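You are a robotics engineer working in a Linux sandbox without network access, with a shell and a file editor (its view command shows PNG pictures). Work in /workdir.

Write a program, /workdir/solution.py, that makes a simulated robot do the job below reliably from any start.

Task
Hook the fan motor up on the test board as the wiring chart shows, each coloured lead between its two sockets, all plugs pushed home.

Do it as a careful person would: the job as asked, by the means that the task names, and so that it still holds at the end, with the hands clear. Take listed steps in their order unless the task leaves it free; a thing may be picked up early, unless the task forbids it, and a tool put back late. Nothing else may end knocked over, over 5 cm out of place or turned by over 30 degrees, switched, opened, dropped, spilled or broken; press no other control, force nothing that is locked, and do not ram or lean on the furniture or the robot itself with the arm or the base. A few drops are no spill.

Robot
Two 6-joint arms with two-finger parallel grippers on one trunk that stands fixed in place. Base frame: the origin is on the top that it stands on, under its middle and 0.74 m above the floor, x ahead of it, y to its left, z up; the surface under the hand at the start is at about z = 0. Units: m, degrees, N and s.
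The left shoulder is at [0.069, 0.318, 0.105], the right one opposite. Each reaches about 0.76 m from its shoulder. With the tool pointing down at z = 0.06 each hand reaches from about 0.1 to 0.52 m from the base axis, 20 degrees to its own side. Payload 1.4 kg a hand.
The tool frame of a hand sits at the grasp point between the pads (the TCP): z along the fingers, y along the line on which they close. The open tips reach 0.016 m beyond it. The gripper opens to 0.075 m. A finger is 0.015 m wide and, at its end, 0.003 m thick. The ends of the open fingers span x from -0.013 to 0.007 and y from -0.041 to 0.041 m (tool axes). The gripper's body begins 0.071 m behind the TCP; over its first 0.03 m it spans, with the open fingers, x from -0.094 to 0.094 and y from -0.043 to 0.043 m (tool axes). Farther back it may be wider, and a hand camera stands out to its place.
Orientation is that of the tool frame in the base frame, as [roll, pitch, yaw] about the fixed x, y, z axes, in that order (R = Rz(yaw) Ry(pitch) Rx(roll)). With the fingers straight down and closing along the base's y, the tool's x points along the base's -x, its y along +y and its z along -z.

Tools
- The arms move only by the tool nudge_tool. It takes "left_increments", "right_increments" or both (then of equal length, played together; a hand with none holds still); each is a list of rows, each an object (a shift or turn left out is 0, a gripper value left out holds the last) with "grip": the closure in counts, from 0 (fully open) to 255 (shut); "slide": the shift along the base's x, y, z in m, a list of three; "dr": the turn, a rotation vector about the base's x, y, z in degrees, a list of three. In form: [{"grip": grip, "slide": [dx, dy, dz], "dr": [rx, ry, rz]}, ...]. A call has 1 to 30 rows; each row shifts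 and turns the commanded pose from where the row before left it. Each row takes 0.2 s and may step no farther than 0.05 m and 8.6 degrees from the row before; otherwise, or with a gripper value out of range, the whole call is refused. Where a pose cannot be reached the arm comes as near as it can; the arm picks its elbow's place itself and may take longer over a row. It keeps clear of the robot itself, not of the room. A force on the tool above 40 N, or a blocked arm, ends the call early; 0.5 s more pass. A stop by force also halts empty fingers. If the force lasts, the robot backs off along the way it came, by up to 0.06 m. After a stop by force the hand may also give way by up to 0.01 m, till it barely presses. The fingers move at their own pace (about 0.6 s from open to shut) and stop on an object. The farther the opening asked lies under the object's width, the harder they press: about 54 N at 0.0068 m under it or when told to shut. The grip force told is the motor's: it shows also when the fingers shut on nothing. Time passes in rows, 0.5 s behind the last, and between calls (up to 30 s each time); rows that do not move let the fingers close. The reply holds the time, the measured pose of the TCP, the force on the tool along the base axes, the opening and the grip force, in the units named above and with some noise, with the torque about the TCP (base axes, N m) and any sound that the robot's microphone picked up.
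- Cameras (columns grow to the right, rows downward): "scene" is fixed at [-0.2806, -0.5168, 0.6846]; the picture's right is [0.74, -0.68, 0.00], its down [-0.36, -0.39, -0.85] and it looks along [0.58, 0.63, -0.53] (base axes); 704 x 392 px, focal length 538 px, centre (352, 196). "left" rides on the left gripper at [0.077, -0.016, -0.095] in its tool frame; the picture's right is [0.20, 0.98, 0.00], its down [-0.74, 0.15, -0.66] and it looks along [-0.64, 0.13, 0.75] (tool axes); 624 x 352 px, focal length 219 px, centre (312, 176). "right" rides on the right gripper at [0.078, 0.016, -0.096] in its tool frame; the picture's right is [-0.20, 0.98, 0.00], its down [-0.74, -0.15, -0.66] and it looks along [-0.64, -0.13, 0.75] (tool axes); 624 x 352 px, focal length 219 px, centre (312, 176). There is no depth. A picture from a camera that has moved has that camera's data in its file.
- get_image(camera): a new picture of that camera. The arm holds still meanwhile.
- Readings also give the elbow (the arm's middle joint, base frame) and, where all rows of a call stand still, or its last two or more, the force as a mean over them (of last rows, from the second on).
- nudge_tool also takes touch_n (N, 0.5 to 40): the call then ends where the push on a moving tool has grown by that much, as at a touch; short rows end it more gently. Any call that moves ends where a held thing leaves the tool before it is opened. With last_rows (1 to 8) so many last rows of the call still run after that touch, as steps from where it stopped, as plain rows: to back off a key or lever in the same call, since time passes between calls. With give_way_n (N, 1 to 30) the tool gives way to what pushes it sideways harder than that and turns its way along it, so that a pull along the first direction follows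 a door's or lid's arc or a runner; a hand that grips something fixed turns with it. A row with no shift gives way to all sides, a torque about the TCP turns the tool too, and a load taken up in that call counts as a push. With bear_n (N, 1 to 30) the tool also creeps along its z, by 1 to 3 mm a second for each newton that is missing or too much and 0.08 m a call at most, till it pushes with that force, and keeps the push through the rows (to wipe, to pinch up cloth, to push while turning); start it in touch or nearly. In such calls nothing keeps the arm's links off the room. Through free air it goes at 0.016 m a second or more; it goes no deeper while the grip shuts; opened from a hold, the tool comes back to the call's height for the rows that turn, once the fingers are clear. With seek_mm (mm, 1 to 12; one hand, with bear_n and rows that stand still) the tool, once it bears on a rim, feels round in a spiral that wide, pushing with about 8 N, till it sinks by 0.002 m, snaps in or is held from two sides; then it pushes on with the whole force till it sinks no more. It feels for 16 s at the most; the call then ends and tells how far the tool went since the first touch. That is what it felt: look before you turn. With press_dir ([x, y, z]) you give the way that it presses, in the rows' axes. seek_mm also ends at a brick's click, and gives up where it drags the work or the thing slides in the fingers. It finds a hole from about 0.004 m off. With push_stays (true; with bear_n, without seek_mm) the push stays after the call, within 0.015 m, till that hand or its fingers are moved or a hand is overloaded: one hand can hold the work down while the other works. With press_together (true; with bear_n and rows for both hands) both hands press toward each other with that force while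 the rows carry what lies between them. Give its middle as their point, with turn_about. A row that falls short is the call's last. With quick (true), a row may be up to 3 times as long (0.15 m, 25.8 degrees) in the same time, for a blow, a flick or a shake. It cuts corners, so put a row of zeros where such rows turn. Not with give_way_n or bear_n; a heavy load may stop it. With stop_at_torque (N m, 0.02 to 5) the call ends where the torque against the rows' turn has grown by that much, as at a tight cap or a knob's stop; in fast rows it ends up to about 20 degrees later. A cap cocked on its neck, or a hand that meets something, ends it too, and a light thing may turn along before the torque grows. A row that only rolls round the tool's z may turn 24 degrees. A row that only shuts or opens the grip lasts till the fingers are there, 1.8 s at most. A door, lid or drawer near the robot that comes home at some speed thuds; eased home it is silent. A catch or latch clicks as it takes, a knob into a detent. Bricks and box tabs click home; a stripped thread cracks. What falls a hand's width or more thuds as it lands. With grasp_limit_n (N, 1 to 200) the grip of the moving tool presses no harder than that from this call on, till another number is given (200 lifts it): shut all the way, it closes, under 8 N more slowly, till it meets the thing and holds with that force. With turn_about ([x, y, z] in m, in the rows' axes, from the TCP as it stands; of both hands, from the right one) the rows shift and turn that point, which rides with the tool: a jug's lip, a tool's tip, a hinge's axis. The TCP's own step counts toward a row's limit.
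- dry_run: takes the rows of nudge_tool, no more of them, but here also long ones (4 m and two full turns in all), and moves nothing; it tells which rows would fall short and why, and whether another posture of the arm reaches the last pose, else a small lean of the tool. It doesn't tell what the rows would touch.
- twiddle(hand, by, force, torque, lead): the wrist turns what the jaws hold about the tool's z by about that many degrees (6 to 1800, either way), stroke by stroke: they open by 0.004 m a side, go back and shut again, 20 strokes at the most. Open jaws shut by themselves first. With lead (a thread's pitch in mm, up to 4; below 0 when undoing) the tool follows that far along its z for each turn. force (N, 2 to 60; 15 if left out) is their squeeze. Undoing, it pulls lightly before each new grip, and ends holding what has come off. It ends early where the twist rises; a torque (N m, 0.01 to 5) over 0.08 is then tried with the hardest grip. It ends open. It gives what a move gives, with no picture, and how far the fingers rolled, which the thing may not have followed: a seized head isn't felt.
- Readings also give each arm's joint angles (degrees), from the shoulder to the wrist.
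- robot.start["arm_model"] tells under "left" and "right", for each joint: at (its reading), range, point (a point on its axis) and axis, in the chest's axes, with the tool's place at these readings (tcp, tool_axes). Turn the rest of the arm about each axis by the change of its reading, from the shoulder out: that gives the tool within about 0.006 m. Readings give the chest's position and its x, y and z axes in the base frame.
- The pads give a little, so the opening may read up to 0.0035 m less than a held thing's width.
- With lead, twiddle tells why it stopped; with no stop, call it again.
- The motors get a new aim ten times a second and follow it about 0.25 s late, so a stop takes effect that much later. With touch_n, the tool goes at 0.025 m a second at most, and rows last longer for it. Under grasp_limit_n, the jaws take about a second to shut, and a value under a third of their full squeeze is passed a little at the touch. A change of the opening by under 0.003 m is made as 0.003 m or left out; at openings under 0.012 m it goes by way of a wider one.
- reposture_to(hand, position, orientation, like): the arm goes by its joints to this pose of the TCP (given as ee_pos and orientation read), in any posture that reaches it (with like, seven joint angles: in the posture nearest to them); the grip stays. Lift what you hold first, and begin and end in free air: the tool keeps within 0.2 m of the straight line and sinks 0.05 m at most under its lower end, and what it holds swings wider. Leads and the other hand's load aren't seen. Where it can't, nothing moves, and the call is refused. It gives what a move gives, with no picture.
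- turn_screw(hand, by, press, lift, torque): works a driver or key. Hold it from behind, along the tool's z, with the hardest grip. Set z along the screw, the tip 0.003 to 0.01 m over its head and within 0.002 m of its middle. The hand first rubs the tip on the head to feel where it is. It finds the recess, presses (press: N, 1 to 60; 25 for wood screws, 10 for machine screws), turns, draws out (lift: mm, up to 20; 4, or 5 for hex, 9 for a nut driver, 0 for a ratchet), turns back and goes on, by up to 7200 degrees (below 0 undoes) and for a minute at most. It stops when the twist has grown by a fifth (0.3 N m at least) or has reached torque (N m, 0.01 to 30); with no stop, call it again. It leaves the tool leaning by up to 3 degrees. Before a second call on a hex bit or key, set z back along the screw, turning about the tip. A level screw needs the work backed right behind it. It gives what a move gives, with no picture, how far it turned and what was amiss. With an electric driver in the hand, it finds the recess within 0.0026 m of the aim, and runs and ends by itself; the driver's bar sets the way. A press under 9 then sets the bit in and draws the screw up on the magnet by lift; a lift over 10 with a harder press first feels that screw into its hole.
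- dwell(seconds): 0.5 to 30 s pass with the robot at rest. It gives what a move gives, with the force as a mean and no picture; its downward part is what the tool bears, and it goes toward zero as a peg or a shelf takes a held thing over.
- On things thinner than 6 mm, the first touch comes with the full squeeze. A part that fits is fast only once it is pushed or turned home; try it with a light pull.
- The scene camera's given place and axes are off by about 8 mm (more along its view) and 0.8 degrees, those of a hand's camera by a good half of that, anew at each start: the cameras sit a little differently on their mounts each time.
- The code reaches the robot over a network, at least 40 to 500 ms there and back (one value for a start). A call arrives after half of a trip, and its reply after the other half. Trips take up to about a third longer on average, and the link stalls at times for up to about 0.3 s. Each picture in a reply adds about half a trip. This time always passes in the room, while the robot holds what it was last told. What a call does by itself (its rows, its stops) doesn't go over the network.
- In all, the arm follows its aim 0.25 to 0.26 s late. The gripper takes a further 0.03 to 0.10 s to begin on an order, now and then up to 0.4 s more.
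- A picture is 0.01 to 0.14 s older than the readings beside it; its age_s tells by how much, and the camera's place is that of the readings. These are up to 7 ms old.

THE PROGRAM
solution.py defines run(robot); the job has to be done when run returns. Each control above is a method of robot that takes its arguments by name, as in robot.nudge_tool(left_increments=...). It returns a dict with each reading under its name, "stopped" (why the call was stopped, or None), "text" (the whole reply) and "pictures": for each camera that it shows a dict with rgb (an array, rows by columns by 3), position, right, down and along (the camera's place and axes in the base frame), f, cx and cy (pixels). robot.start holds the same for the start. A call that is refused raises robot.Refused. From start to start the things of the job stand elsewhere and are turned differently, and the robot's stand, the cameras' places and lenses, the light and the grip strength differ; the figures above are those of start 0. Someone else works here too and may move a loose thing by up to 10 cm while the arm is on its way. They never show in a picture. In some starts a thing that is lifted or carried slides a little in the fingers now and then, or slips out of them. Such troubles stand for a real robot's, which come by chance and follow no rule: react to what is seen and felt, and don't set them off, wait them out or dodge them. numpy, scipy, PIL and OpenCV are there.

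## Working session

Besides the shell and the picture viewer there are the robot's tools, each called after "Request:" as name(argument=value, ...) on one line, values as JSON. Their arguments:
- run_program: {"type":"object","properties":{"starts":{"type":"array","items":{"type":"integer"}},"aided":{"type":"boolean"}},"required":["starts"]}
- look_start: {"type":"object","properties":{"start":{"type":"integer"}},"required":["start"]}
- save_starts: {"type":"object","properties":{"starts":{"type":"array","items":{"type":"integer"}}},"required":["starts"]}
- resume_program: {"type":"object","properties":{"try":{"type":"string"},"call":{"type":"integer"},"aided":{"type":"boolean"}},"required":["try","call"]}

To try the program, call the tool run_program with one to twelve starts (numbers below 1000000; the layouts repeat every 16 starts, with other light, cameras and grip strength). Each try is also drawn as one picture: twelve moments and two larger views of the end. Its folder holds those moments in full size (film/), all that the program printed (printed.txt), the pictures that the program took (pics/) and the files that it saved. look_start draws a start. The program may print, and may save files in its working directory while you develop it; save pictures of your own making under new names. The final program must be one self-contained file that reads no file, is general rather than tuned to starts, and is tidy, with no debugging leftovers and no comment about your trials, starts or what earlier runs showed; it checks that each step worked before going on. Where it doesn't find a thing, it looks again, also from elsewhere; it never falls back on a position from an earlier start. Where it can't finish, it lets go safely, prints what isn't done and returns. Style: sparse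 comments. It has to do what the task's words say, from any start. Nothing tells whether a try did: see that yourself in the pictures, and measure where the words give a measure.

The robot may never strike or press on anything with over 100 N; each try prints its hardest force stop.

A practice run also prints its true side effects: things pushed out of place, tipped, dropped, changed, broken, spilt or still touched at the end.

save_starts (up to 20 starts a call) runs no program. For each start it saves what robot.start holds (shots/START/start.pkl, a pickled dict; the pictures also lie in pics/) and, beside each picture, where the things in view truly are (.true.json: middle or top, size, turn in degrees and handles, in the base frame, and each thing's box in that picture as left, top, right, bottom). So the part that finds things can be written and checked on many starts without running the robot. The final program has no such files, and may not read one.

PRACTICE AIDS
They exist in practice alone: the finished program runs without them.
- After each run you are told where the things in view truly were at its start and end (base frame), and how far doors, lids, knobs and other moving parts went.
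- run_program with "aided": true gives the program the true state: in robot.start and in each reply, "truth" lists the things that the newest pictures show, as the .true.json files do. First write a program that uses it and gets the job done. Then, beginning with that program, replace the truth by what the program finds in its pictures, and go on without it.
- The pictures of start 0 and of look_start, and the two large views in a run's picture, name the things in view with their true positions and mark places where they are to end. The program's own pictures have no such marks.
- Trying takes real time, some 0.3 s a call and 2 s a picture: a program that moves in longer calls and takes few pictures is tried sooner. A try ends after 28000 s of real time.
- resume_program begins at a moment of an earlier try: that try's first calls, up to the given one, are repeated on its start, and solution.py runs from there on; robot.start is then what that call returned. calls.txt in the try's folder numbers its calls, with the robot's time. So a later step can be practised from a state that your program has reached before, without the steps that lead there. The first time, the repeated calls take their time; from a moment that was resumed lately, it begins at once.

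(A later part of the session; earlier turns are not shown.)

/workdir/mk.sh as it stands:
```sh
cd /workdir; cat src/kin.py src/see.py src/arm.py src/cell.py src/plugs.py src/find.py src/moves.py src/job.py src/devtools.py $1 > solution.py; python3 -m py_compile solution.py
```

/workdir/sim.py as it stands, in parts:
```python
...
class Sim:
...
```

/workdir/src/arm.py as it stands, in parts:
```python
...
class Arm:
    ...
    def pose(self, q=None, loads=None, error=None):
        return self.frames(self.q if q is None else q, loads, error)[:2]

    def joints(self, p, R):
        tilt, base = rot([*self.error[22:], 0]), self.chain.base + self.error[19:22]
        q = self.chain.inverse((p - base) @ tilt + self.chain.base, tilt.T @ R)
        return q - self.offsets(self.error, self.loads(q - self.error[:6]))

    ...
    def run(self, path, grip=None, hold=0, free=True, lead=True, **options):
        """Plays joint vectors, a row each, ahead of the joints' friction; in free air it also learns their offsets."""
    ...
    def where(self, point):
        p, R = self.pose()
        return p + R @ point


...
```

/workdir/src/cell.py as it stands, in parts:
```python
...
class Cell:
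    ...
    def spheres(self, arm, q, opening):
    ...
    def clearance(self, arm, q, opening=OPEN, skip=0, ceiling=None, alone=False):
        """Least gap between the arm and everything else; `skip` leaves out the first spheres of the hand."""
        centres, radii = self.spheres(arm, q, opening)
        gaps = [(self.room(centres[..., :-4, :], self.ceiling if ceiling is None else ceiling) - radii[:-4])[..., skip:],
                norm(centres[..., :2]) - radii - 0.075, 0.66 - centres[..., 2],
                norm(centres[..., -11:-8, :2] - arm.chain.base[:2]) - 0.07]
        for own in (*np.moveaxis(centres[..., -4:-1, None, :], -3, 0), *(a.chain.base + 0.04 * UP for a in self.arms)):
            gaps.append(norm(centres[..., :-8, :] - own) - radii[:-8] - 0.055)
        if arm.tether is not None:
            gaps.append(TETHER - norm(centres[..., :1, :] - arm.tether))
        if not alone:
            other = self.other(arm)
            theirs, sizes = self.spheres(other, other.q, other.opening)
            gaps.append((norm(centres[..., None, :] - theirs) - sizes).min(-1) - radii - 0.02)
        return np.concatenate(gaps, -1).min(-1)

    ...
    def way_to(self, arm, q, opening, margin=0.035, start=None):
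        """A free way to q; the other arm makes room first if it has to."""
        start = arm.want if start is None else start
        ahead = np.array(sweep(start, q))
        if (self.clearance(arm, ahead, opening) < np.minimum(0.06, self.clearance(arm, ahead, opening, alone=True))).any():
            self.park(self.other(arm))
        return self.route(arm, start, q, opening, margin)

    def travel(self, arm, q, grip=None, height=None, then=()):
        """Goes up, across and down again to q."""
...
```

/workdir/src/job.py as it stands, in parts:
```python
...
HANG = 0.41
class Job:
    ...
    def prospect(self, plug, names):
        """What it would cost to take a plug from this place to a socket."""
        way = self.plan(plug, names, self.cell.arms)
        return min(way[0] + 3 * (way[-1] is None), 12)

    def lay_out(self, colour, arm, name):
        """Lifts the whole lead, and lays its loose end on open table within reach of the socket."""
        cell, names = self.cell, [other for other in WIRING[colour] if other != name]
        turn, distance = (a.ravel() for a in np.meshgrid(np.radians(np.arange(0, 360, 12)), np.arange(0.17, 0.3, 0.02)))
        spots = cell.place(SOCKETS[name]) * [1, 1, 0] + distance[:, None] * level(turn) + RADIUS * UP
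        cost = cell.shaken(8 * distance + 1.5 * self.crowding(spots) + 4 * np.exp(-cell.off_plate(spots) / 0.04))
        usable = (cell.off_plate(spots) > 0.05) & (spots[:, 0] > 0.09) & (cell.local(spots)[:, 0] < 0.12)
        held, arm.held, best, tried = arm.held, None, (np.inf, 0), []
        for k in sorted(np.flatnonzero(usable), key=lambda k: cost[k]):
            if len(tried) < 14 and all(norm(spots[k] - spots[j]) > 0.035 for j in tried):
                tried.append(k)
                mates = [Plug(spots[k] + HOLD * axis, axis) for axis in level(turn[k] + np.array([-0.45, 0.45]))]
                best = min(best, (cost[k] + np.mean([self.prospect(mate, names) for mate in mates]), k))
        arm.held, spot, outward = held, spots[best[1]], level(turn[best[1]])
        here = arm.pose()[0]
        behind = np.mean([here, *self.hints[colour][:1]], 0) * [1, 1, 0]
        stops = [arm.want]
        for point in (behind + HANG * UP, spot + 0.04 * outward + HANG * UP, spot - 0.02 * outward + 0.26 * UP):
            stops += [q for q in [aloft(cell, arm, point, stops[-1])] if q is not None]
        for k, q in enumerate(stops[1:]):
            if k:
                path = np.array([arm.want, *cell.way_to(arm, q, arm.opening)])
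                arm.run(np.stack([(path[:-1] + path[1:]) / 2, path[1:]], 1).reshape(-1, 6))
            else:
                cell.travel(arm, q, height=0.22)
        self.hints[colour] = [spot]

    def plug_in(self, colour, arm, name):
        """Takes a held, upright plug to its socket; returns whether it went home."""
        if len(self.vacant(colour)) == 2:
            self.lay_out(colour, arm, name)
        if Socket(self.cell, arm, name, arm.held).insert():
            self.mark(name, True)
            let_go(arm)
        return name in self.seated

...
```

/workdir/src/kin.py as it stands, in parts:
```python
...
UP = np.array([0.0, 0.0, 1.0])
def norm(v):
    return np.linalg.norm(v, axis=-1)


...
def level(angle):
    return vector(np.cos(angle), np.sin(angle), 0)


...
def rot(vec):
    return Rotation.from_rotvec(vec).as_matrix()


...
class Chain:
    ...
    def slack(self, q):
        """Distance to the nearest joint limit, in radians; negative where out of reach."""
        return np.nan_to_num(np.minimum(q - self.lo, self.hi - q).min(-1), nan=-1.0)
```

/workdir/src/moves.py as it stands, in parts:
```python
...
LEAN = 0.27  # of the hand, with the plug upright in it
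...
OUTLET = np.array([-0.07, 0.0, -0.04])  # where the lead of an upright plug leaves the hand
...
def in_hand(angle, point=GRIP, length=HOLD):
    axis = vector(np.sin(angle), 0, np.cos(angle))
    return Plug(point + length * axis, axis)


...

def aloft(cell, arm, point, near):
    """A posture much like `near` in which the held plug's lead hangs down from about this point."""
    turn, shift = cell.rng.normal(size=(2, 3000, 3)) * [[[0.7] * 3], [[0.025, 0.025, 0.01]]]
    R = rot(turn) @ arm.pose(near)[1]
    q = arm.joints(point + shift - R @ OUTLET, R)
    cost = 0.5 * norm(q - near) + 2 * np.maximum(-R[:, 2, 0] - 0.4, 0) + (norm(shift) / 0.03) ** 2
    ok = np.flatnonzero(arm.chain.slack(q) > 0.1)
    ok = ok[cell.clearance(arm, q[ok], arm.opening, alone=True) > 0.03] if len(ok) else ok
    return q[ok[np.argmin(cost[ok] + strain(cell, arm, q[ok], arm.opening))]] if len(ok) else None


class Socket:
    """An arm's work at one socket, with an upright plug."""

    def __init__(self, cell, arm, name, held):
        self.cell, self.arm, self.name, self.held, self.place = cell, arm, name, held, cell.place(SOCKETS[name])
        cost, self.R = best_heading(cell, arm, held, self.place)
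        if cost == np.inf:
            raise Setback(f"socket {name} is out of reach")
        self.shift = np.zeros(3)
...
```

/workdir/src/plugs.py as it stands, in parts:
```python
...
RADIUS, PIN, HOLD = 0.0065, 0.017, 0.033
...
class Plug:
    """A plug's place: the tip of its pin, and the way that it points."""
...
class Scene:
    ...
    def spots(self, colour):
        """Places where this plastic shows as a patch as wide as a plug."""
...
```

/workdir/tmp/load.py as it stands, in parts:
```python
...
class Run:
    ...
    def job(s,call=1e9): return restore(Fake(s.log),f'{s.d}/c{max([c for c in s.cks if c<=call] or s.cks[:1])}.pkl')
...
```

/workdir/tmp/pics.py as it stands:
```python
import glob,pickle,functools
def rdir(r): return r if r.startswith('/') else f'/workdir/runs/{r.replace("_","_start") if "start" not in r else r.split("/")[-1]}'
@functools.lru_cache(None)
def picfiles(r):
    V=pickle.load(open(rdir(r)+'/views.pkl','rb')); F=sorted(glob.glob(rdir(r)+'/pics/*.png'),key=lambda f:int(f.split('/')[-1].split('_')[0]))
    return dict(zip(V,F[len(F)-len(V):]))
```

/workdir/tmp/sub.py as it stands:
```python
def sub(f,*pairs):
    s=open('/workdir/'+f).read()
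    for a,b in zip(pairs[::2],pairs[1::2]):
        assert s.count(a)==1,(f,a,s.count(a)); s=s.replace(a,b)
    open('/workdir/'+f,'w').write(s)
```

```bash
cd /workdir && cat > tmp/k2.py <<'E'
exec(open('/workdir/tmp/load.py').read()); exec(open('/workdir/sim.py').read())
sim=Sim(0); job=Job(sim); cell=job.cell; cell.board=np.array([.3,.25,0]); arm=cell.arms[0]; arm.held=in_hand(LEAN)
rng=cell.rng
for pt in ([.05,.13,.41],[.09,.15,.41],[.12,.1,.41],[.12,.15,.41],[.15,.1,.41],[.15,.2,.41],[.2,.1,.41],[.12,.1,.33],[.12,.1,.26]):
    R=Rotation.random(20000,random_state=1).as_matrix(); q=arm.joints(np.array(pt)-R@OUTLET,R); ok=arm.chain.slack(q)>.1; q=q[ok]; R=R[ok]
    c,r=cell.spheres(arm,q,.012)
    g=[(norm(c[...,:2])-r-.075).min(1),(.66-c[...,2]).min(1),(norm(c[:,-11:-8,:2]-arm.chain.base[:2])-.07).min(1),cell.clearance(arm,q,.012,alone=True)]
    good=g[3]>.03
    print(pt,len(q),[(x>.03).sum() for x in g],(g[3]>.01).sum(),np.degrees(np.median(q[good],0)).round() if good.any() else '', np.round(np.percentile(R[good,2,2],[0,50,100]),1) if good.any() else '')
E
OMP_NUM_THREADS=1 python3 tmp/k2.py
```

```text
[0.05, 0.13, 0.41] 1681 [np.int64(510), np.int64(1681), np.int64(0), np.int64(0)] 0  
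[0.09, 0.15, 0.41] 1387 [np.int64(773), np.int64(1387), np.int64(0), np.int64(0)] 0  
[0.12, 0.1, 0.41] 2008 [np.int64(985), np.int64(2008), np.int64(148), np.int64(60)] 238 [ 38. -36. 141. -67.  23. -53.] [-0.4  0.3  0.8]
[0.12, 0.15, 0.41] 1505 [np.int64(1002), np.int64(1505), np.int64(0), np.int64(0)] 0  
[0.15, 0.1, 0.41] 2032 [np.int64(1214), np.int64(2032), np.int64(258), np.int64(134)] 362 [ 34. -36. 143. -70.  31. -43.] [-0.5  0.3  0.8]
[0.15, 0.2, 0.41] 981 [np.int64(912), np.int64(981), np.int64(0), np.int64(0)] 0  
[0.2, 0.1, 0.41] 2156 [np.int64(1541), np.int64(2156), np.int64(677), np.int64(439)] 924 [ 31. -32. 140. -56.  40. -43.] [-0.7  0.3  0.8]
[0.12, 0.1, 0.33] 1885 [np.int64(955), np.int64(1885), np.int64(116), np.int64(46)] 217 [ 37. -32. 114.  67.  25. -79.] [-0.7 -0.3  0.3]
[0.12, 0.1, 0.26] 1729 [np.int64(865), np.int64(1729), np.int64(396), np.int64(140)] 378 [ 52. -31. 114.  75.  63. -82.] [-0.9 -0.8  0.1]
```

```bash
cd /workdir && cat > tmp/e.py <<'E'
exec(open('/workdir/tmp/sub.py').read())
sub('src/cell.py',"norm(centres[..., -11:-8, :2] - arm.chain.base[:2]) - 0.07]","norm(centres[..., -11:-10, :2] - arm.chain.base[:2]) - 0.08]")
E
python3 tmp/e.py; sed -i 's/-11:-8/-11:-10/' tmp/k2.py; OMP_NUM_THREADS=1 python3 tmp/k2.py | sed 's/np.int64//g'; (OMP_NUM_THREADS=1 python3 tmp/k1.py 0 1 3 > tmp/o1 2>&1 &  OMP_NUM_THREADS=1 python3 tmp/k1.py 4 8 11 > tmp/o2 2>&1; wait); cat tmp/o1 tmp/o2
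```

```text
[0.05, 0.13, 0.41] 1681 [(510), (1681), (302), (0)] 142  
[0.09, 0.15, 0.41] 1387 [(773), (1387), (39), (0)] 89  
[0.12, 0.1, 0.41] 2008 [(985), (2008), (1402), (468)] 1021 [ 46. -44. 143. -41.  49. -58.] [-0.7  0.3  0.8]
[0.12, 0.15, 0.41] 1505 [(1002), (1505), (127), (8)] 197 [ 24. -48. 152. -77.  23.   1.] [0.1 0.4 0.6]
[0.15, 0.1, 0.41] 2032 [(1214), (2032), (1738), (809)] 1397 [ 48. -43. 137. -23.  64. -46.] [-0.7  0.2  0.8]
[0.15, 0.2, 0.41] 981 [(912), (981), (0), (0)] 3  
[0.2, 0.1, 0.41] 2156 [(1541), (2156), (2156), (1541)] 1720 [ 44. -38. 126.   7.  73. -31.] [-0.7  0.   0.8]
[0.12, 0.1, 0.33] 1885 [(955), (1885), (1279), (365)] 970 [ 42. -40. 121.  54.  43. -64.] [-0.8 -0.3  0.5]
[0.12, 0.1, 0.26] 1729 [(865), (1729), (1244), (347)] 895 [ 52. -39. 124.  63.  65. -72.] [-0.9 -0.7  0.1]
0 [0.3  0.25] 3l[-21 -10] n3 15s miss34 c0.6/57 | 2l[-19 -10] n3 16s miss1 c0.5/57 | 1l[-19  -7] n1 5s miss40 c0.4/57 | Nl[-17  19] n5 23s miss2 c0.5/57 | Al[-17 -12] n4 21s miss6 c0.6/63 | Ll[-19  20] n3 15s miss2 c0.6/57 | Bl[-17 -15] n3 13s miss1 c0.6/63 cpu 9
1 [0.25 0.17] 3l[-16   2] n3 15s miss25 c1.7/75 | 2l[-16  -9] n3 13s miss1 c2.5/69 | 1l[-16  -5] n3 14s miss24 c1.1/75 | Nl[-8 30] n5 22s miss0 c0.5/57 | Al[-16  -5] n3 15s miss31 c0.9/75 | Ll[-2 35] n3 10s miss1 c1.1/51 | Bl[-11 -28] n3 11s miss1 c1.2/57 cpu 10
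3 [ 0.3  -0.18] 3r[-19   3] n3 14s miss1 c0.6/57 | 2r[-21   3] n3 12s miss28 c0.5/57 | 1r[-17   2] n3 17s miss3 c0.7/63 | Nr[-17  12] n4 20s miss5 c0.8/69 | Ar[-15 -23] n6 30s miss4 c0.4/57 | Lr[-17  12] n3 10s miss1 c0.7/63 | Br[ -9 -30] n3 10s miss0 c0.6/57 cpu 10
4 [ 0.29 -0.08] 3r[-17  -5] n3 13s miss1 c0.7/63 | 2r[-17  -2] n2 12s miss26 c0.6/63 | 1r[-19  -7] n3 15s miss6 c0.7/57 | Nl[-2 32] n3 14s miss0 c0.7/57 | Ar[-17  -8] n5 24s miss3 c0.7/69 | Ll[-19  20] n2 10s miss25 c0.6/57 | Br[ -2 -32] n3 11s miss1 c0.6/57 cpu 11
8 [0.3  0.02] 3r[-17  -9] n4 15s miss2 c1.1/69 | 2l[-19   7] n4 23s miss3 c0.7/57 | 1l[-21   6] n2 11s miss26 c0.6/57 | Nl[-2 32] n3 11s miss1 c0.6/57 | Ar[-17 -12] n3 14s miss1 c0.8/63 | Ll[-17  12] n4 18s miss4 c0.7/63 | Br[ -2 -32] n3 10s miss1 c0.7/57 cpu 12
11 [0.3  0.02] 3r[-17  -9] n4 15s miss2 c1.2/69 | 2l[-17   2] n3 14s miss1 c1.1/69 | 1l[-21   6] n4 18s miss4 c0.7/57 | Nl[-2 32] n4 15s miss1 c0.6/57 | Ar[-17 -12] n3 17s miss0 c0.8/63 | Ll[-17  12] n3 15s miss4 c0.7/63 | Br[ -2 -32] n3 11s miss0 c0.7/57 cpu 12
```

```bash
cd /workdir && cat > tmp/e.py <<'E'
exec(open('/workdir/tmp/sub.py').read())
s=open('/workdir/src/moves.py').read(); a=s.index('def aloft'); b=s.index('class Socket')
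s=s[:a]+'''def aloft(cell, arm, point, near):
    """A posture much like `near` in which the held plug's lead hangs down from about this point, and its cost."""
    turn, shift = cell.rng.normal(size=(2, 2500, 3)) * [[[0.6] * 3], [[0.02, 0.02, 0.015]]]
    R = rot(turn) @ arm.pose(near)[1]
    q = arm.joints(point + shift - R @ OUTLET, R)
    cost = 0.4 * norm(q - near) + 2 * np.maximum(-R[:, 2, 0] - 0.5, 0) + (norm(shift) / 0.04) ** 2
    ok = np.flatnonzero(arm.chain.slack(q) > 0.12)
    if not len(ok):
        return np.inf, near
    gap = cell.clearance(arm, q[ok], arm.opening, alone=True)
    cost = cost[ok] + np.where(gap > 0.025, np.exp((0.025 - gap) / 0.015), np.inf) + 2 * np.exp(-q[ok, 2] / 0.25)
    return cost.min(), q[ok[cost.argmin()]] if cost.min() < np.inf else near


'''+s[b:]
open('/workdir/src/moves.py','w').write(s)
s=open('/workdir/src/job.py').read(); a=s.index('        held, arm.held, best, tried = arm.held, None, (np.inf, 0), []'); b=s.index('    def plug_in')
s=s[:a]+'''        above = np.mean([arm.pose()[0], *self.hints[colour][:1]], 0) * [1, 1, 0] + HANG * UP
        raised, held = aloft(cell, arm, above, arm.want)[1], arm.held
        arm.held, options, tried = None, [], []
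        for k in sorted(np.flatnonzero(usable), key=lambda k: cost[k]):
            if len(options) < 10 and all(norm(spots[k] - spots[j]) > 0.03 for j in tried):
                tried.append(k)
                effort, over = aloft(cell, arm, spots[k] + 0.03 * level(turn[k]) + HANG * UP, raised)
                if effort < np.inf:
                    mates = [Plug(spots[k] + HOLD * axis, axis) for axis in level(turn[k] + np.array([-0.45, 0.45]))]
                    options.append((cost[k] + 0.6 * effort + np.mean([self.prospect(mate, names) for mate in mates]), k, over))
        arm.held = held
        if not options:
            return
        _, k, over = min(options, key=lambda option: option[0])
        low = aloft(cell, arm, spots[k] - 0.02 * level(turn[k]) + 0.25 * UP, over)[1]
        cell.travel(arm, raised, height=0.22)
        path = np.array([raised, *cell.way_to(arm, over, arm.opening), over, *cell.way_to(arm, low, arm.opening, start=over)])
        arm.run(np.stack([(path[:-1] + path[1:]) / 2, path[1:]], 1).reshape(-1, 6))
        self.hints[colour] = [spots[k]]

'''+s[b:]
open('/workdir/src/job.py','w').write(s)
E
python3 tmp/e.py; (OMP_NUM_THREADS=1 python3 tmp/k1.py 0 1 3 6 > tmp/o1 2>&1 &  OMP_NUM_THREADS=1 python3 tmp/k1.py 4 8 2 5 > tmp/o2 2>&1; wait); cat tmp/o1 tmp/o2
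```

```text
0 [0.3  0.25] 3l[-16 -12] n4 22s miss0 c0.9/75 | 2l[-17 -14] n2 10s miss2 c0.7/63 | 1l[-17  20] n3 12s miss0 c0.6/57 | Nl[ 2 32] n3 16s miss1 c2.5/-63 | Al[ -2 -35] n3 14s miss3 c1.6/-51 | Ll[-15  23] n2 11s miss2 c0.6/57 | Bl[-17 -15] n2 10s miss1 c0.6/63 cpu 10
1 [0.25 0.17] 3l[  9 -33] n3 13s miss1 c1.8/-51 | 2l[-16  -9] n3 13s miss2 c2.5/69 | 1l[-3 31] n2 9s miss1 c0.7/57 | Nl[-8 30] n4 22s miss1 c0.4/57 | Al[ 11 -30] n3 13s miss1 c2.6/-63 | Ll[-2 35] n2 10s miss1 c1.0/51 | Bl[ -9 -30] n2 10s miss1 c2.9/-63 cpu 9
3 [ 0.3  -0.18] 3r[-17   7] n3 12s miss0 c0.8/63 | 2r[-12 -22] n3 12s miss3 c0.9/81 | 1r[-16   9] n2 10s miss1 c0.9/75 | Nr[-2 32] n3 15s miss1 c2.6/-63 | Ar[ -2 -35] n3 15s miss1 c0.6/51 | Lr[-17  12] n2 11s miss2 c0.7/63 | Br[ -9 -30] n2 11s miss0 c0.6/57 cpu 10
6 [ 0.32 -0.19] 3r[-17   7] n3 13s miss0 c0.8/63 | 2r[-14 -25] n2 10s miss0 c0.9/75 | 1r[-19  10] n2 10s miss3 c0.6/57 | Nr[-2 32] n3 14s miss2 c2.6/-63 | Ar[-13 -26] n4 22s miss1 c0.4/57 | Lr[-17  12] n2 10s miss1 c0.6/63 | Br[ -9 -30] n2 10s miss1 c0.6/57 cpu 10
4 [ 0.29 -0.08] 3r[-17  -2] n3 13s miss0 c0.9/69 | 2r[ -3 -31] n2 11s miss2 c0.7/57 | 1r[-17  -2] n3 13s miss0 c1.0/69 | Nl[ 2 32] n3 13s miss1 c0.7/57 | Ar[-19  -3] n3 12s miss1 c0.7/57 | Ll[ 2 31] n2 9s miss1 c0.7/57 | Br[ -2 -32] n2 12s miss1 c0.6/57 cpu 11
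8 [0.3  0.02] 3 no free way for the right arm | 2l[-17   2] n3 14s miss2 c1.3/69 | 1l[-17   5] n3 14s miss4 c0.8/69 | Nl[ 2 32] n3 12s miss1 c0.7/57 | Ar[  2 -31] n3 12s miss1 c0.7/57 | Ll[ 2 31] n2 9s miss1 c0.7/57 | Br[  2 -32] n2 9s miss1 c0.6/57 cpu 12
2 [0.31 0.23] 3l[-21 -10] n3 17s miss4 c0.5/57 | 2l[-17 -14] n2 9s miss2 c0.7/63 | 1l[-13  25] n2 9s miss1 c0.9/75 | Nl[-11  28] n4 19s miss1 c0.4/57 | Al[ -2 -35] n3 14s miss3 c1.6/-51 | Ll[-15  23] n3 12s miss1 c0.6/57 | Bl[-17 -15] n2 9s miss2 c0.7/63 cpu 10
5 [0.24 0.23] 3l[  9 -33] n3 16s miss2 c1.6/-51 | 2l[-14 -12] n3 12s miss3 c1.0/75 | 1l[-9 29] n2 9s miss1 c1.1/57 | Nl[ 5 32] n3 17s miss1 c2.9/-63 | Al[ 11 -30] n3 15s miss1 c2.5/-63 | Ll[-13  26] n2 10s miss1 c0.8/57 | Bl[ -9 -30] n2 9s miss2 c2.7/-63 cpu 10
```

```bash
cd /workdir && wc -l src/*.py && cat mk.sh && cat exp/j2.py && cat src/job.py
```

```text
  142 src/arm.py
   45 src/base0.py
  240 src/cell.py
   99 src/devtools.py
   53 src/expbase.py
   54 src/find.py
  225 src/job.py
  107 src/kin.py
  298 src/moves.py
  171 src/plugs.py
  143 src/see.py
 1577 total
cd /workdir; cat src/kin.py src/see.py src/arm.py src/cell.py src/plugs.py src/find.py src/moves.py src/job.py src/devtools.py $1 > solution.py; python3 -m py_compile solution.py
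def run(robot):
    def body(job):
        job.prepare()
        for colour in WIRING:
            job.wire(colour,7)
        for arm in job.cell.arms: job.cell.park(arm)
    session(robot,body)


# The wiring chart, with the middle sockets first.
WIRING = {"red": ("3", "HI"), "yellow": ("2", "MID"), "white": ("1", "LOW"), "blue": ("N", "COM"),
          "black": ("A", "RUN"), "brown": ("L", "IN"), "purple": ("B", "AUX")}
DETOUR = 4.0
HANG = 0.41


class Job:
    def __init__(self, robot):
        self.cell, self.seated, self.hints = Cell(robot), set(), {colour: [] for colour in WIRING}

    def prepare(self):
        cell = self.cell
        _, cell.board = find_board(View(cell.robot.start["pictures"]["scene"]))
        cell.board_guess = cell.board
        for arm in cell.arms:
            cell.calibrate(arm)
        self.finder = Finder(cell)

    def mark(self, name, seated):
        self.seated = self.seated | {name} if seated else self.seated - {name}
        posts = [[*(SOCKETS[n] - [0.006, 0.006, 0]), *(SOCKETS[n] + [0.006, 0.006, 0.036])] for n in sorted(self.seated)]
        self.cell.boxes = np.array([*BOXES, *posts])
        self.cell.ceiling = 0.12 if self.seated else 0.0

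    def vacant(self, colour):
        return [name for name in WIRING[colour] if name not in self.seated]

    def anchor(self, colour):
        """Where the lead leaves its seated plug, if it has one."""
        return next((self.cell.place(SOCKETS[name]) + 0.04 * UP for name in WIRING[colour] if name in self.seated), None)

    def crowding(self, spots):
        """A cost for laying a plug near the loose leads."""
        others = [other for kind in self.finder.known for other in self.finder.trusted(kind)]
        return sum(np.exp(-(norm(spots[:, None] - other.at(np.c_[[0.01, 0.04, 0.08, 0.12, 0.16]])).min(1) / 0.045) ** 2)
                   for other in others)

    def plan(self, plug, names, arms):
        """The best way to take a plug: cost, arm, joints, angle, opening, and its socket (None: move it only)."""
        cell, options = self.cell, []
        others = [other for kind in self.finder.known for other in self.finder.trusted(kind)
                  if not other.near(plug) and other.near(plug, 0.06)]
        for arm in arms:
            cost, q, angle, opening = grips(cell, arm, plug, others)
            if not np.isfinite(cost).any():
                continue
            reach = {name: best_heading(cell, arm, in_hand(LEAN), cell.place(SOCKETS[name]))[0] + 6 * SOCKETS[name][0]
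                     for name in names}
            name = min(reach, key=reach.get)
            turning = [best_wall(cell, arm, in_hand(a), [plug.tip])[0] for a in (-1.0, 1.2)]
            onward = (reach[name] - 6 * SOCKETS[name][0] + np.where(angle < LEAN, *turning)
                      + np.interp(np.degrees(angle), [-69, -63, -51, 0, 57, 93, 99], [9, 2, 1, 0, 0, 0.7, 9]))
            cost = cost + np.minimum(onward, DETOUR + 0.3 * abs(abs(angle) - 1.1)) + 0.1 * np.nan_to_num(abs(q - arm.q).max(1))
            k = cell.shaken(cost).argmin()
            options.append((cost[k], arm, q[k], angle[k], opening[k], name if onward[k] < DETOUR else None))
        return min(options, key=lambda option: option[0], default=(np.inf,))

    def fetch(self, colour):
        """Finds a loose plug of this colour and takes it; returns the arm and the socket to go to."""
        cell, finder, names = self.cell, self.finder, self.vacant(colour)
        plugs = (finder.trusted(colour) or finder.search(colour, self.hints[colour], self.anchor(colour)))[:len(names)]
        finder.known[colour] = []
        if not plugs:
            raise Stranded(f"no loose {colour} plug in sight")
        self.hints[colour] = [plug.at(HOLD) for plug in plugs]
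        plug, way = min(((plug, self.plan(plug, names, cell.arms)) for plug in plugs), key=lambda option: option[1][0])
        for k in range(4):
            if way[0] == np.inf or len(names) == 1 and way[0] > DETOUR + 2:
                finder.duds.append(plug)
                raise Stranded(f"no way to take the {colour} plug")
            arm, aim = way[1:3]
            cell.park(cell.other(arm))
            hover = inspection(cell, arm, aim)
            cell.travel(arm, hover, OPEN, None if k == 0 or abs(hover - arm.q).max() > 0.6 else 0, [hover])
            if k == 3:
                break
            finder.look(arm)
            fresh, finder.known[colour] = finder.trusted(colour, min(0.42, finder.trust(plug) - 0.1)), []
            if not fresh:
                raise Setback(f"the {colour} plug is not where it was")
            plug = min(fresh, key=lambda new: norm(new.at(HOLD) - plug.at(HOLD)))
            plugs = [plug, *(other for other in fresh + plugs if not other.near(plug, 0.02))][:len(names)]
            self.hints[colour], finder.known[colour] = [other.at(HOLD) for other in plugs], plugs
            way = self.plan(plug, names, [arm] if k else cell.arms)
            finder.known[colour] = []
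            if way[0] < DETOUR + 2 and way[1] is arm and abs(way[2] - aim).max() < 0.35:
                break
        try:
            take(cell, *way[1:5])
        except Setback:
            finder.duds.append(plug)
            raise
        arm.tether = self.anchor(colour)
        self.hints[colour] = self.hints[colour][1:]
        return arm, way[5]

    def put_down(self, colour, arm):
        """Lays the held plug on a free part of the table from where it can be taken to its socket."""
        cell, count, names = self.cell, 3000, self.vacant(colour)
        p, R = arm.pose()
        now = Plug(p + R @ arm.held.tip, R @ arm.held.axis)
        angle = angle_of(arm.held)
        lean = np.clip(angle - math.copysign(math.pi / 2, angle), -0.55, 0.65)
        heading = cell.rng.uniform(-math.pi, math.pi, count)
        spot = cell.place(cell.rng.uniform([-0.2, -0.42, RADIUS], [0.22, 0.42, RADIUS], (count, 3)))
        R, axis = tool_axes(heading, lean), -math.copysign(1, angle) * level(heading)
        rise = max(HOLD * math.cos(angle - lean) - 0.003, 0) + 0.003
        q = arm.joints(spot + rise * UP - R @ arm.held.at(HOLD), R)
        free = np.min([cell.off_plate(spot + s * axis) for s in (-0.03, 0.04)], 0) > 0.04
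        cost = strain(cell, arm, q, RELEASE) + np.where(free & (spot[:, 0] > 0.1), 0, np.inf) + 2 * self.crowding(spot)
        cost += 2 * norm(spot - now.tip) - 0.7 * axis @ now.axis + 3 * norm(spot - cell.place(SOCKETS[names[0]]))
        held, tether, arm.held, arm.tether = arm.held, arm.tether, None, None
        best, tried = (np.inf, None), []
        for k in np.argsort(cost)[:np.isfinite(cost).sum()]:
            if len(tried) < 25 and all(norm(spot[k] - spot[j]) + 0.1 * norm(axis[k] - axis[j]) > 0.05 for j in tried):
                tried.append(k)
                best = min(best, (cost[k] + self.prospect(Plug(spot[k] + HOLD * axis[k], axis[k]), names), k))
        arm.held, arm.tether = held, tether
        if best[1] is not None:
            cell.travel(arm, q[best[1]])
        self.hints[colour].append(arm.where(held.at(HOLD)))
        let_go(arm)

    def prospect(self, plug, names):
        """What it would cost to take a plug from this place to a socket."""
        way = self.plan(plug, names, self.cell.arms)
        return min(way[0] + 3 * (way[-1] is None), 12)

    def lay_out(self, colour, arm, name):
        """Lifts the whole lead, and lays its loose end on open table within reach of the socket."""
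        cell, names = self.cell, [other for other in WIRING[colour] if other != name]
        turn, distance = (a.ravel() for a in np.meshgrid(np.radians(np.arange(0, 360, 12)), np.arange(0.17, 0.3, 0.02)))
        spots = cell.place(SOCKETS[name]) * [1, 1, 0] + distance[:, None] * level(turn) + RADIUS * UP
        cost = cell.shaken(8 * distance + 1.5 * self.crowding(spots) + 4 * np.exp(-cell.off_plate(spots) / 0.04))
        usable = (cell.off_plate(spots) > 0.05) & (spots[:, 0] > 0.09) & (cell.local(spots)[:, 0] < 0.12)
        above = np.mean([arm.pose()[0], *self.hints[colour][:1]], 0) * [1, 1, 0] + HANG * UP
        raised, held = aloft(cell, arm, above, arm.want)[1], arm.held
        arm.held, options, tried = None, [], []
        for k in sorted(np.flatnonzero(usable), key=lambda k: cost[k]):
            if len(options) < 10 and all(norm(spots[k] - spots[j]) > 0.03 for j in tried):
                tried.append(k)
                effort, over = aloft(cell, arm, spots[k] + 0.03 * level(turn[k]) + HANG * UP, raised)
                if effort < np.inf:
                    mates = [Plug(spots[k] + HOLD * axis, axis) for axis in level(turn[k] + np.array([-0.45, 0.45]))]
                    options.append((cost[k] + 0.6 * effort + np.mean([self.prospect(mate, names) for mate in mates]), k, over))
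        arm.held = held
        if not options:
            return
        _, k, over = min(options, key=lambda option: option[0])
        low = aloft(cell, arm, spots[k] - 0.02 * level(turn[k]) + 0.25 * UP, over)[1]
        cell.travel(arm, raised, height=0.22)
        path = np.array([raised, *cell.way_to(arm, over, arm.opening), over, *cell.way_to(arm, low, arm.opening, start=over)])
        arm.run(np.stack([(path[:-1] + path[1:]) / 2, path[1:]], 1).reshape(-1, 6))
        self.hints[colour] = [spots[k]]

    def plug_in(self, colour, arm, name):
        """Takes a held, upright plug to its socket; returns whether it went home."""
        if len(self.vacant(colour)) == 2:
            self.lay_out(colour, arm, name)
        if Socket(self.cell, arm, name, arm.held).insert():
            self.mark(name, True)
            let_go(arm)
        return name in self.seated

    def connect(self, colour):
        """Brings one loose plug of this lead into a socket."""
        cell = self.cell
        arm, name = self.fetch(colour)
        if name is None:
            return self.put_down(colour, arm)
        for _ in range(2):
            cost, wall = best_wall(cell, arm, arm.held, [arm.pose()[0], cell.place(SOCKETS[name])][:3 - len(self.vacant(colour))])
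            if cost < np.inf:
                pivot(cell, arm, wall)
                if self.plug_in(colour, arm, name):
                    return
        raise Setback(f"the {colour} plug did not get into socket {name}")

    def free_mate(self, colour):
        """Brings a loose plug that cannot be found or taken into the open, by lifting the lead at its seated end."""
        cell, name = self.cell, next(name for name in WIRING[colour] if name in self.seated)
        self.mark(name, False)
        try:
            arm = min(cell.arms, key=lambda arm: cell.shaken(best_heading(cell, arm, in_hand(LEAN), cell.place(SOCKETS[name]))[0]))
            cell.park(cell.other(arm))
            socket = Socket(cell, arm, name, in_hand(LEAN))
            socket.grasp()
            socket.pull()
        except Setback:
            self.mark(name, True)
            raise
        if not self.plug_in(colour, arm, name):
            raise Setback(f"the {colour} plug did not get back into socket {name}")

    def recover(self, colour):
        for arm in self.cell.arms:
            if arm.held is not None:
                if is_plug(arm.opening):
                    self.put_down(colour, arm)
                else:
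                    self.hints[colour].append(arm.where(arm.held.at(HOLD)))
                    let_go(arm)

    def wire(self, colour, tries=10):
        """Works at one lead until both its plugs are home, or the tries run out."""
        self.cell.doubt, misses = 0.0, 0
        for _ in range(tries):
            if not self.vacant(colour):
                break
            try:
                self.recover(colour)
                if misses >= 3 and len(self.vacant(colour)) == 1:
                    misses = 0
                    self.free_mate(colour)
                self.connect(colour)
            except Setback as setback:
                print(setback)
                misses += 3 if isinstance(setback, Stranded) else 1
                self.cell.doubt = min(self.cell.doubt + 0.15, 0.6)
        self.recover(colour)
        if not self.vacant(colour):
            del self.finder.known[colour]
```

```bash
cd /workdir && cat src/moves.py
```

```text
GRIP = np.array([-0.002, 0.0, 0.0107])  # where a plug's axis is to pass between the pads
LEAN = 0.27  # of the hand, with the plug upright in it
HOME = 0.0177
HOVER = 0.05
RELEASE = 0.026
OUTLET = np.array([-0.07, 0.0, -0.04])  # where the lead of an upright plug leaves the hand
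# Sides of the blocks against which a plug can be turned upright: x, y and the way they face.
WALLS = np.array([[x, s * y, s * facing] for s in (-1, 1) for x, y, facing in (
    (0.032, 0.156, 0), (0.032, 0.138, 0), (-0.04, 0.136, math.pi), (-0.04, 0.036, math.pi),
    (-0.022, 0.174, math.pi / 2), (0.014, 0.174, math.pi / 2))])


def in_hand(angle, point=GRIP, length=HOLD):
    axis = vector(np.sin(angle), 0, np.cos(angle))
    return Plug(point + length * axis, axis)


def angle_of(held):
    return math.atan2(held.axis[0], held.axis[2])


def is_plug(opening):
    return 0.0105 < opening < 0.0138


def strain(cell, arm, q, opening, skip=3):
    """Cost of working in these postures: near joint limits, at full stretch, or close to things."""
    slack = arm.chain.slack(q)
    cost, ok = np.full(slack.shape, np.inf), slack > 0.03
    if ok.any():
        gap = cell.clearance(arm, q[ok], opening, skip, 0.0, alone=True)
        cost[ok] = np.where(gap > 0.0, np.exp(-slack[ok] / 0.1) + 2 * np.exp(-q[ok][:, 2] / 0.25) + np.exp(-gap / 0.003), np.inf)
    return cost


def grips(cell, arm, plug, others):
    """Ways to take a plug: cost, joint vectors, the plug's angle in the hand, and the opening."""
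    angle, roll = (np.radians(a).reshape(-1, 1) for a in np.meshgrid(np.arange(-99, 100, 6), np.arange(0, 360, 10)))
    across = unit(np.cross(plug.axis, [1e-3, 0, 1]))
    y = np.cos(roll) * across + np.sin(roll) * np.cross(plug.axis, across)
    normal = np.cross(y, plug.axis)
    R = np.stack([np.sin(angle) * plug.axis + np.cos(angle) * normal, y, np.cos(angle) * plug.axis - np.sin(angle) * normal], -1)
    keep = (R[:, 2, 2] < -0.7) & (abs(y[:, 2]) < 0.36)
    R, angle, tilt = R[keep], angle[keep, 0], abs(y[keep, 2])
    p = plug.at(HOLD) - R @ GRIP
    q, options = arm.joints(p, R), []
    base = 4 * tilt + np.where(arm.chain.slack(arm.joints(p + HOVER * UP, R)) > 0.03, 0, np.inf)
    for opening, extra in ((0.035, 0), (0.027, 0.3), (0.021, 0.8)):
        tips = p[:, None] + hand_spheres(opening)[:2, :3] @ R.swapaxes(1, 2)
        blocked = np.maximum(0.0045 - cell.room(tips + 0.006 * UP), 0).sum(1)
        for other in others:
            apart = norm(tips[:, :, None] - other.at(np.c_[[0.02, 0.027, 0.034, 0.041, 0.048]])).min((1, 2))
            blocked += 0.3 * np.maximum(0.012 - apart, 0)
        options.append((base + extra + blocked / 0.001 + strain(cell, arm, q, opening), q, angle, np.full(len(q), opening)))
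    return [np.concatenate(part) for part in zip(*options)]


def pivot_path(cell, arm, held, wall):
    """Joint vectors that carry a held plug's pin against a wall until the plug stands upright."""
    angle, point = angle_of(held), held.at(HOLD)
    side = 1 if angle > LEAN else -1
    first = np.clip(angle - 0.8, LEAN, 0.66) if side > 0 else np.clip(angle + 0.8, -0.2, LEAN)
    slant, t = abs(angle - first), np.linspace(0, 1, 11)
    gap = np.interp(t, [0, 1], [max(HOLD * math.sin(slant), RADIUS) + 0.014, RADIUS - 0.003 * abs(angle - LEAN)])
    height = np.interp(t, [0.2, 1], [min(0.052, 0.029 + HOLD * math.cos(slant)), 0.0545])
    facing = wall[2] + cell.board[2]
    R = tool_axes(facing + (side < 0) * math.pi, np.interp(t, [0.2, 0.9], [first, LEAN - 0.08 * side]))
    return arm.joints(cell.place([*wall[:2], 0]) + gap[:, None] * level(facing) + height[:, None] * UP - R @ point, R)


def best_wall(cell, arm, held, stops):
    """The cost of the best wall on a way through these points, and that wall."""
    q = np.array([pivot_path(cell, arm, held, wall)[[0, 5, -1]] for wall in WALLS])
    spots = cell.place(WALLS * [1, 1, 0])
    cost = cell.shaken(strain(cell, arm, q, 0.012).max(1) + sum(norm(spots - stop) for stop in stops))
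    return cost.min(), WALLS[cost.argmin()]


def best_heading(cell, arm, held, socket):
    """The cost of pushing a held plug into a socket, and the best frame of the tool for that."""
    heading = np.radians(np.arange(-120, 121, 7.5))
    R = tool_axes(heading, angle_of(held))
    q = arm.joints(socket + np.array([-HOME, 0.04])[:, None, None] * UP - R @ held.tip, R)
    cost = strain(cell, arm, q, RELEASE).max(0) + 0.15 * abs(heading) + 0.1 * np.nan_to_num(q[0, :, 5] ** 2)
    return cost.min(), R[cell.shaken(cost).argmin()]


def inspection(cell, arm, q):
    """A posture above a grip from which the camera looks down on the plug."""
    p, R = arm.pose(q)
    lean, turn = -math.asin(R[2, 0]), np.radians([0, 10, 20, 30, 40])
    above = arm.joints(p + HOVER * UP, R @ rot(turn[:, None] * [0, 1, 0]))
    return above[np.argmin(strain(cell, arm, above, OPEN).clip(0, 9) + 3 * np.maximum(lean - turn, 0) + turn)]


def take(cell, arm, q, angle, opening):
    """From above a plug, goes down and shuts the fingers on it."""
    p, R = arm.pose(q)
    heights = np.array([0.04, 0.028, 0.016, 0.008, 0.002, -0.002])
    path = list(arm.joints(p + heights[:, None] * UP, R))
    arm.run(arm.line(p + heights[0] * UP, R) + arm.run_up(path[:3]), opening, grasp_limit_n=200)
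    if norm(arm.pose()[0] - arm.pose(path[2])[0]) > 0.004:
        arm.run(arm.run_up(path[:3]))
    arm.run(path[3:], free=False)
    shut(arm, opening)
    arm.held = in_hand(angle)


def shut(arm, opening):
    arm.run([], 0, hold=4)
    if not is_plug(arm.opening):
        arm.run([], opening, hold=2)
        raise Setback("the fingers did not shut on a plug")


def pivot(cell, arm, wall):
    """Turns the plug upright in a light grip."""
    path, outward = pivot_path(cell, arm, arm.held, wall), level(wall[2] + cell.board[2])
    turned, point = angle_of(arm.held) - LEAN, arm.held.at(HOLD)
    cell.travel(arm, path[0], height=None if norm(arm.pose(path[0])[0] - arm.pose()[0]) > 0.04 else 0)
    arm.run([], 0, hold=4, grasp_limit_n=3)
    force = np.interp(np.arange(len(path)), [1, 4, 10], [0, 1.0, 2.2])
    path = arm.press(path, point, -force[:, None, None] * outward)
    arm.run([*path[1:], path[-1]], free=False)
    arm.run([], 0, hold=3, grasp_limit_n=200)
    arm.held = in_hand(LEAN, point - [0.005 * turned, 0, 0])
    flat = arm.pose()
    if not is_plug(arm.opening):
        raise Setback("the plug slipped off the pads")
    R = tool_axes(bearing(-flat[1][:, 0]), LEAN)
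    spot = cell.place([*wall[:2], DECK - 0.009]) - R @ arm.held.tip
    path = arm.joints(spot + np.array([0.012, 0.012, 0.008, 0.004, 0, -0.004, -0.006])[:, None] * outward, R)
    arm.run([*path, *2 * [arm.press(path[-1], arm.held.tip, -outward)]], free=False)
    touched = (arm.pose()[0] - arm.pose(arm.want)[0]) @ outward > 0.004
    held = gauge(cell, arm, wall, flat)
    arm.run([arm.q, path[0]], free=False)
    if not touched or abs(angle_of(held) - LEAN) > 0.33:
        raise Setback("the plug did not come upright in the fingers")
    arm.held = held


def gauge(cell, arm, wall, flat):
    """Where the plug sits in the hand, from two poses in which it touched the wall: with its barrel, and with its pin."""
    outward, foot = level(wall[2] + cell.board[2]), cell.place([*wall[:2], 0])
    shift, angle = (a.ravel() for a in np.meshgrid(np.arange(-0.016, 0.016, 0.0002), np.arange(-0.7, 0.7, 0.015)))
    plugs = in_hand(LEAN + angle[:, None], (arm.held.at(HOLD) + shift[:, None] * [1, 0, 0])[:, None])
    s = np.arange(0.002, 0.034, 0.001)
    cost = (shift / 0.006) ** 2 + (angle / 0.2) ** 2
    for p, R in (flat, arm.pose()):
        points = p + plugs.at(s[:, None]) @ R.T
        gap = (points - foot) @ outward - np.where(s < PIN, 0.002, RADIUS) + np.maximum(points[..., 2] - DECK + 0.001, 0) * 2
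        cost += (gap.min(1) / 0.0004) ** 2
    return Plug(plugs.tip[cost.argmin(), 0], plugs.axis[cost.argmin(), 0])


def aloft(cell, arm, point, near):
    """A posture much like `near` in which the held plug's lead hangs down from about this point, and its cost."""
    turn, shift = cell.rng.normal(size=(2, 2500, 3)) * [[[0.6] * 3], [[0.02, 0.02, 0.015]]]
    R = rot(turn) @ arm.pose(near)[1]
    q = arm.joints(point + shift - R @ OUTLET, R)
    cost = 0.4 * norm(q - near) + 2 * np.maximum(-R[:, 2, 0] - 0.5, 0) + (norm(shift) / 0.04) ** 2
    ok = np.flatnonzero(arm.chain.slack(q) > 0.12)
    if not len(ok):
        return np.inf, near
    gap = cell.clearance(arm, q[ok], arm.opening, alone=True)
    cost = cost[ok] + np.where(gap > 0.025, np.exp((0.025 - gap) / 0.015), np.inf) + 2 * np.exp(-q[ok, 2] / 0.25)
    return cost.min(), q[ok[cost.argmin()]] if cost.min() < np.inf else near


class Socket:
    """An arm's work at one socket, with an upright plug."""

    def __init__(self, cell, arm, name, held):
        self.cell, self.arm, self.name, self.held, self.place = cell, arm, name, held, cell.place(SOCKETS[name])
        cost, self.R = best_heading(cell, arm, held, self.place)
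        if cost == np.inf:
            raise Setback(f"socket {name} is out of reach")
        self.shift = np.zeros(3)

    def joints(self, offset, turn=(0, 0, 0)):
        R = rot(turn) @ self.R
        q = self.arm.joints(self.place + self.shift + offset - R @ self.held.tip, R)
        if self.arm.chain.slack(q).min() < -0.05:
            raise Setback(f"socket {self.name} is at the edge of the arm's reach")
        return q

    def push(self, offset, force, turn=(0, 0, 0)):
        return self.arm.press(self.joints(offset, turn), self.held.tip, -force * UP)

    def tip(self):
        return self.arm.where(self.held.tip) - self.place

    def sight(self):
        """Corrects the socket's place by the sockets round it that the hand's camera sees."""
        view, sockets = self.arm.look(), self.cell.place(SOCKET_XYZ)
        index, uv = match_sockets(view, sockets, 0.002, 0.008)
        weight = np.exp(-norm(sockets[index] - self.place) / 0.03)
        self.place = self.place + weight @ (view.on_plane(uv, DECK) - sockets[index]) / (weight.sum() + 0.03)

    def land(self, spot):
        stroke = list(self.joints(spot + np.array([0.012, 0.006, 0.001])[:, None] * UP))
        self.arm.run(self.arm.run_up(stroke) + [self.push(spot - 0.002 * UP, 1.5), self.push(spot - 0.003 * UP, 2.5)], free=False)
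        if self.tip()[2] > -0.003:
            self.shift -= np.clip(self.tip() - spot, -0.004, 0.004) * [0.7, 0.7, 0]

    def wiggle(self, spot):
        circle = 0.006 * level(np.arange(7) * math.pi / 3)
        self.arm.run([self.push(spot + step - 0.003 * UP, 2) for step in (*circle, 0)], free=False, lead=False)

    def approach(self):
        """Finds the socket in a picture, and the length of the plug by touching the block beside the socket."""
        beside = 0.009 * self.R[:, 1] * [1, 1, 0]
        self.cell.travel(self.arm, self.joints(beside + 0.016 * UP))
        self.sight()
        for _ in range(2):
            self.land(beside)
            excess = self.tip()[2]
            self.held.tip = self.held.at(-excess)
            if abs(excess) < 0.005:
                return

    def enter(self):
        """Sets the pin down wherever the hole is most likely, and wiggles it, until it sinks."""
        grid = plane_grid(-0.012, 0.0121, -0.008, 0.0081, 0, 0.0005)
        odds = (1 + np.square(grid / [0.004, 0.0022, 1]).sum(-1)) ** -2.5
        spots = grid @ rot(bearing(self.R[:, 0]) * UP).T
        for _ in range(12):
            spot = spots.reshape(-1, 3)[blur(odds, 2.5).argmax()]
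            self.land(spot)
            if self.tip()[2] > -0.003:
                self.wiggle(spot)
            if self.tip()[2] < -0.003:
                return True
            odds *= 1 - 0.92 * np.exp(-(norm(spots - self.tip() * [1, 1, 0]) / 0.002) ** 4)
        return False

    def shove(self, spot, force, rock):
        """Pushes or pulls along the socket, rocking the plug about its tip so that it cannot jam."""
        aim = spot + max(self.tip()[2] - math.copysign(0.006, force), -HOME) * UP
        turns = [rock * r * level(k * math.pi / 3) for k, r in enumerate([0.5, 0.8, 1, 1, 1, 1, 0.8, 0.6, 0.3]) if rock]
        self.arm.run([self.push(aim, force, turn) for turn in [(0, 0, 0), *turns, (0, 0, 0)]], free=False, lead=False)

    def seat(self):
        """Pushes harder and harder until the plug is heard to snap in, and then once more."""
        spot = self.tip() * [1, 1, 0]
        for force, rock in ((7, 0), (12, 0), (13, 0.11), (18, 0.12), (24, 0.14), (30, 0.08)):
            if not self.arm.snapped:
                self.shove(spot, force, rock)
        if self.arm.snapped:
            self.shove(spot, 12, 0.05)

    def insert(self):
        """Whether the plug went home; if not, it is lifted clear again."""
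        self.approach()
        self.arm.snapped = False
        try:
            if self.enter():
                self.seat()
        except Setback as setback:
            print(setback)
        if not self.arm.snapped:
            self.pull()
        return self.arm.snapped

    def pull(self):
        spot = self.tip() * [1, 1, 0]
        for force in (2, 6, 10, 14, 19, 24, 30):
            if self.tip()[2] < 0.002:
                self.shove(spot, -force, 0.05 * (force > 9))
        if self.tip()[2] < 0.002:
            let_go(self.arm)
            raise Setback(f"the plug does not come out of socket {self.name}")
        self.arm.run([self.joints(spot + 0.035 * UP)])

    def grasp(self):
        """Takes hold of the plug that stands in the socket."""
        def stroke():
            return list(self.joints(np.c_[[-0.05, -0.035, -0.02, -0.01, 0]] * self.R[:, 2] - HOME * UP))

        self.cell.travel(self.arm, stroke()[0], RELEASE)
        self.sight()
        self.arm.run(self.arm.run_up(stroke()), free=False, grasp_limit_n=200)
        shut(self.arm, RELEASE)
        p, R = self.arm.pose()
        self.held.tip = (self.place - HOME * UP - p) @ R * [1, 0, 1]
        self.arm.held = self.held


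def let_go(arm):
    """Takes the load off, opens a little and draws back along the fingers."""
    p, R = arm.pose()
    arm.run([arm.q], free=False, lead=False)
    arm.run([], max(RELEASE, arm.opening), hold=2)
    arm.held = arm.tether = None
    back = arm.joints(p - np.array([0.015, 0.03, 0.05])[:, None] * R[:, 2], R)
    arm.run(back[arm.chain.slack(back) > 0.01])
```

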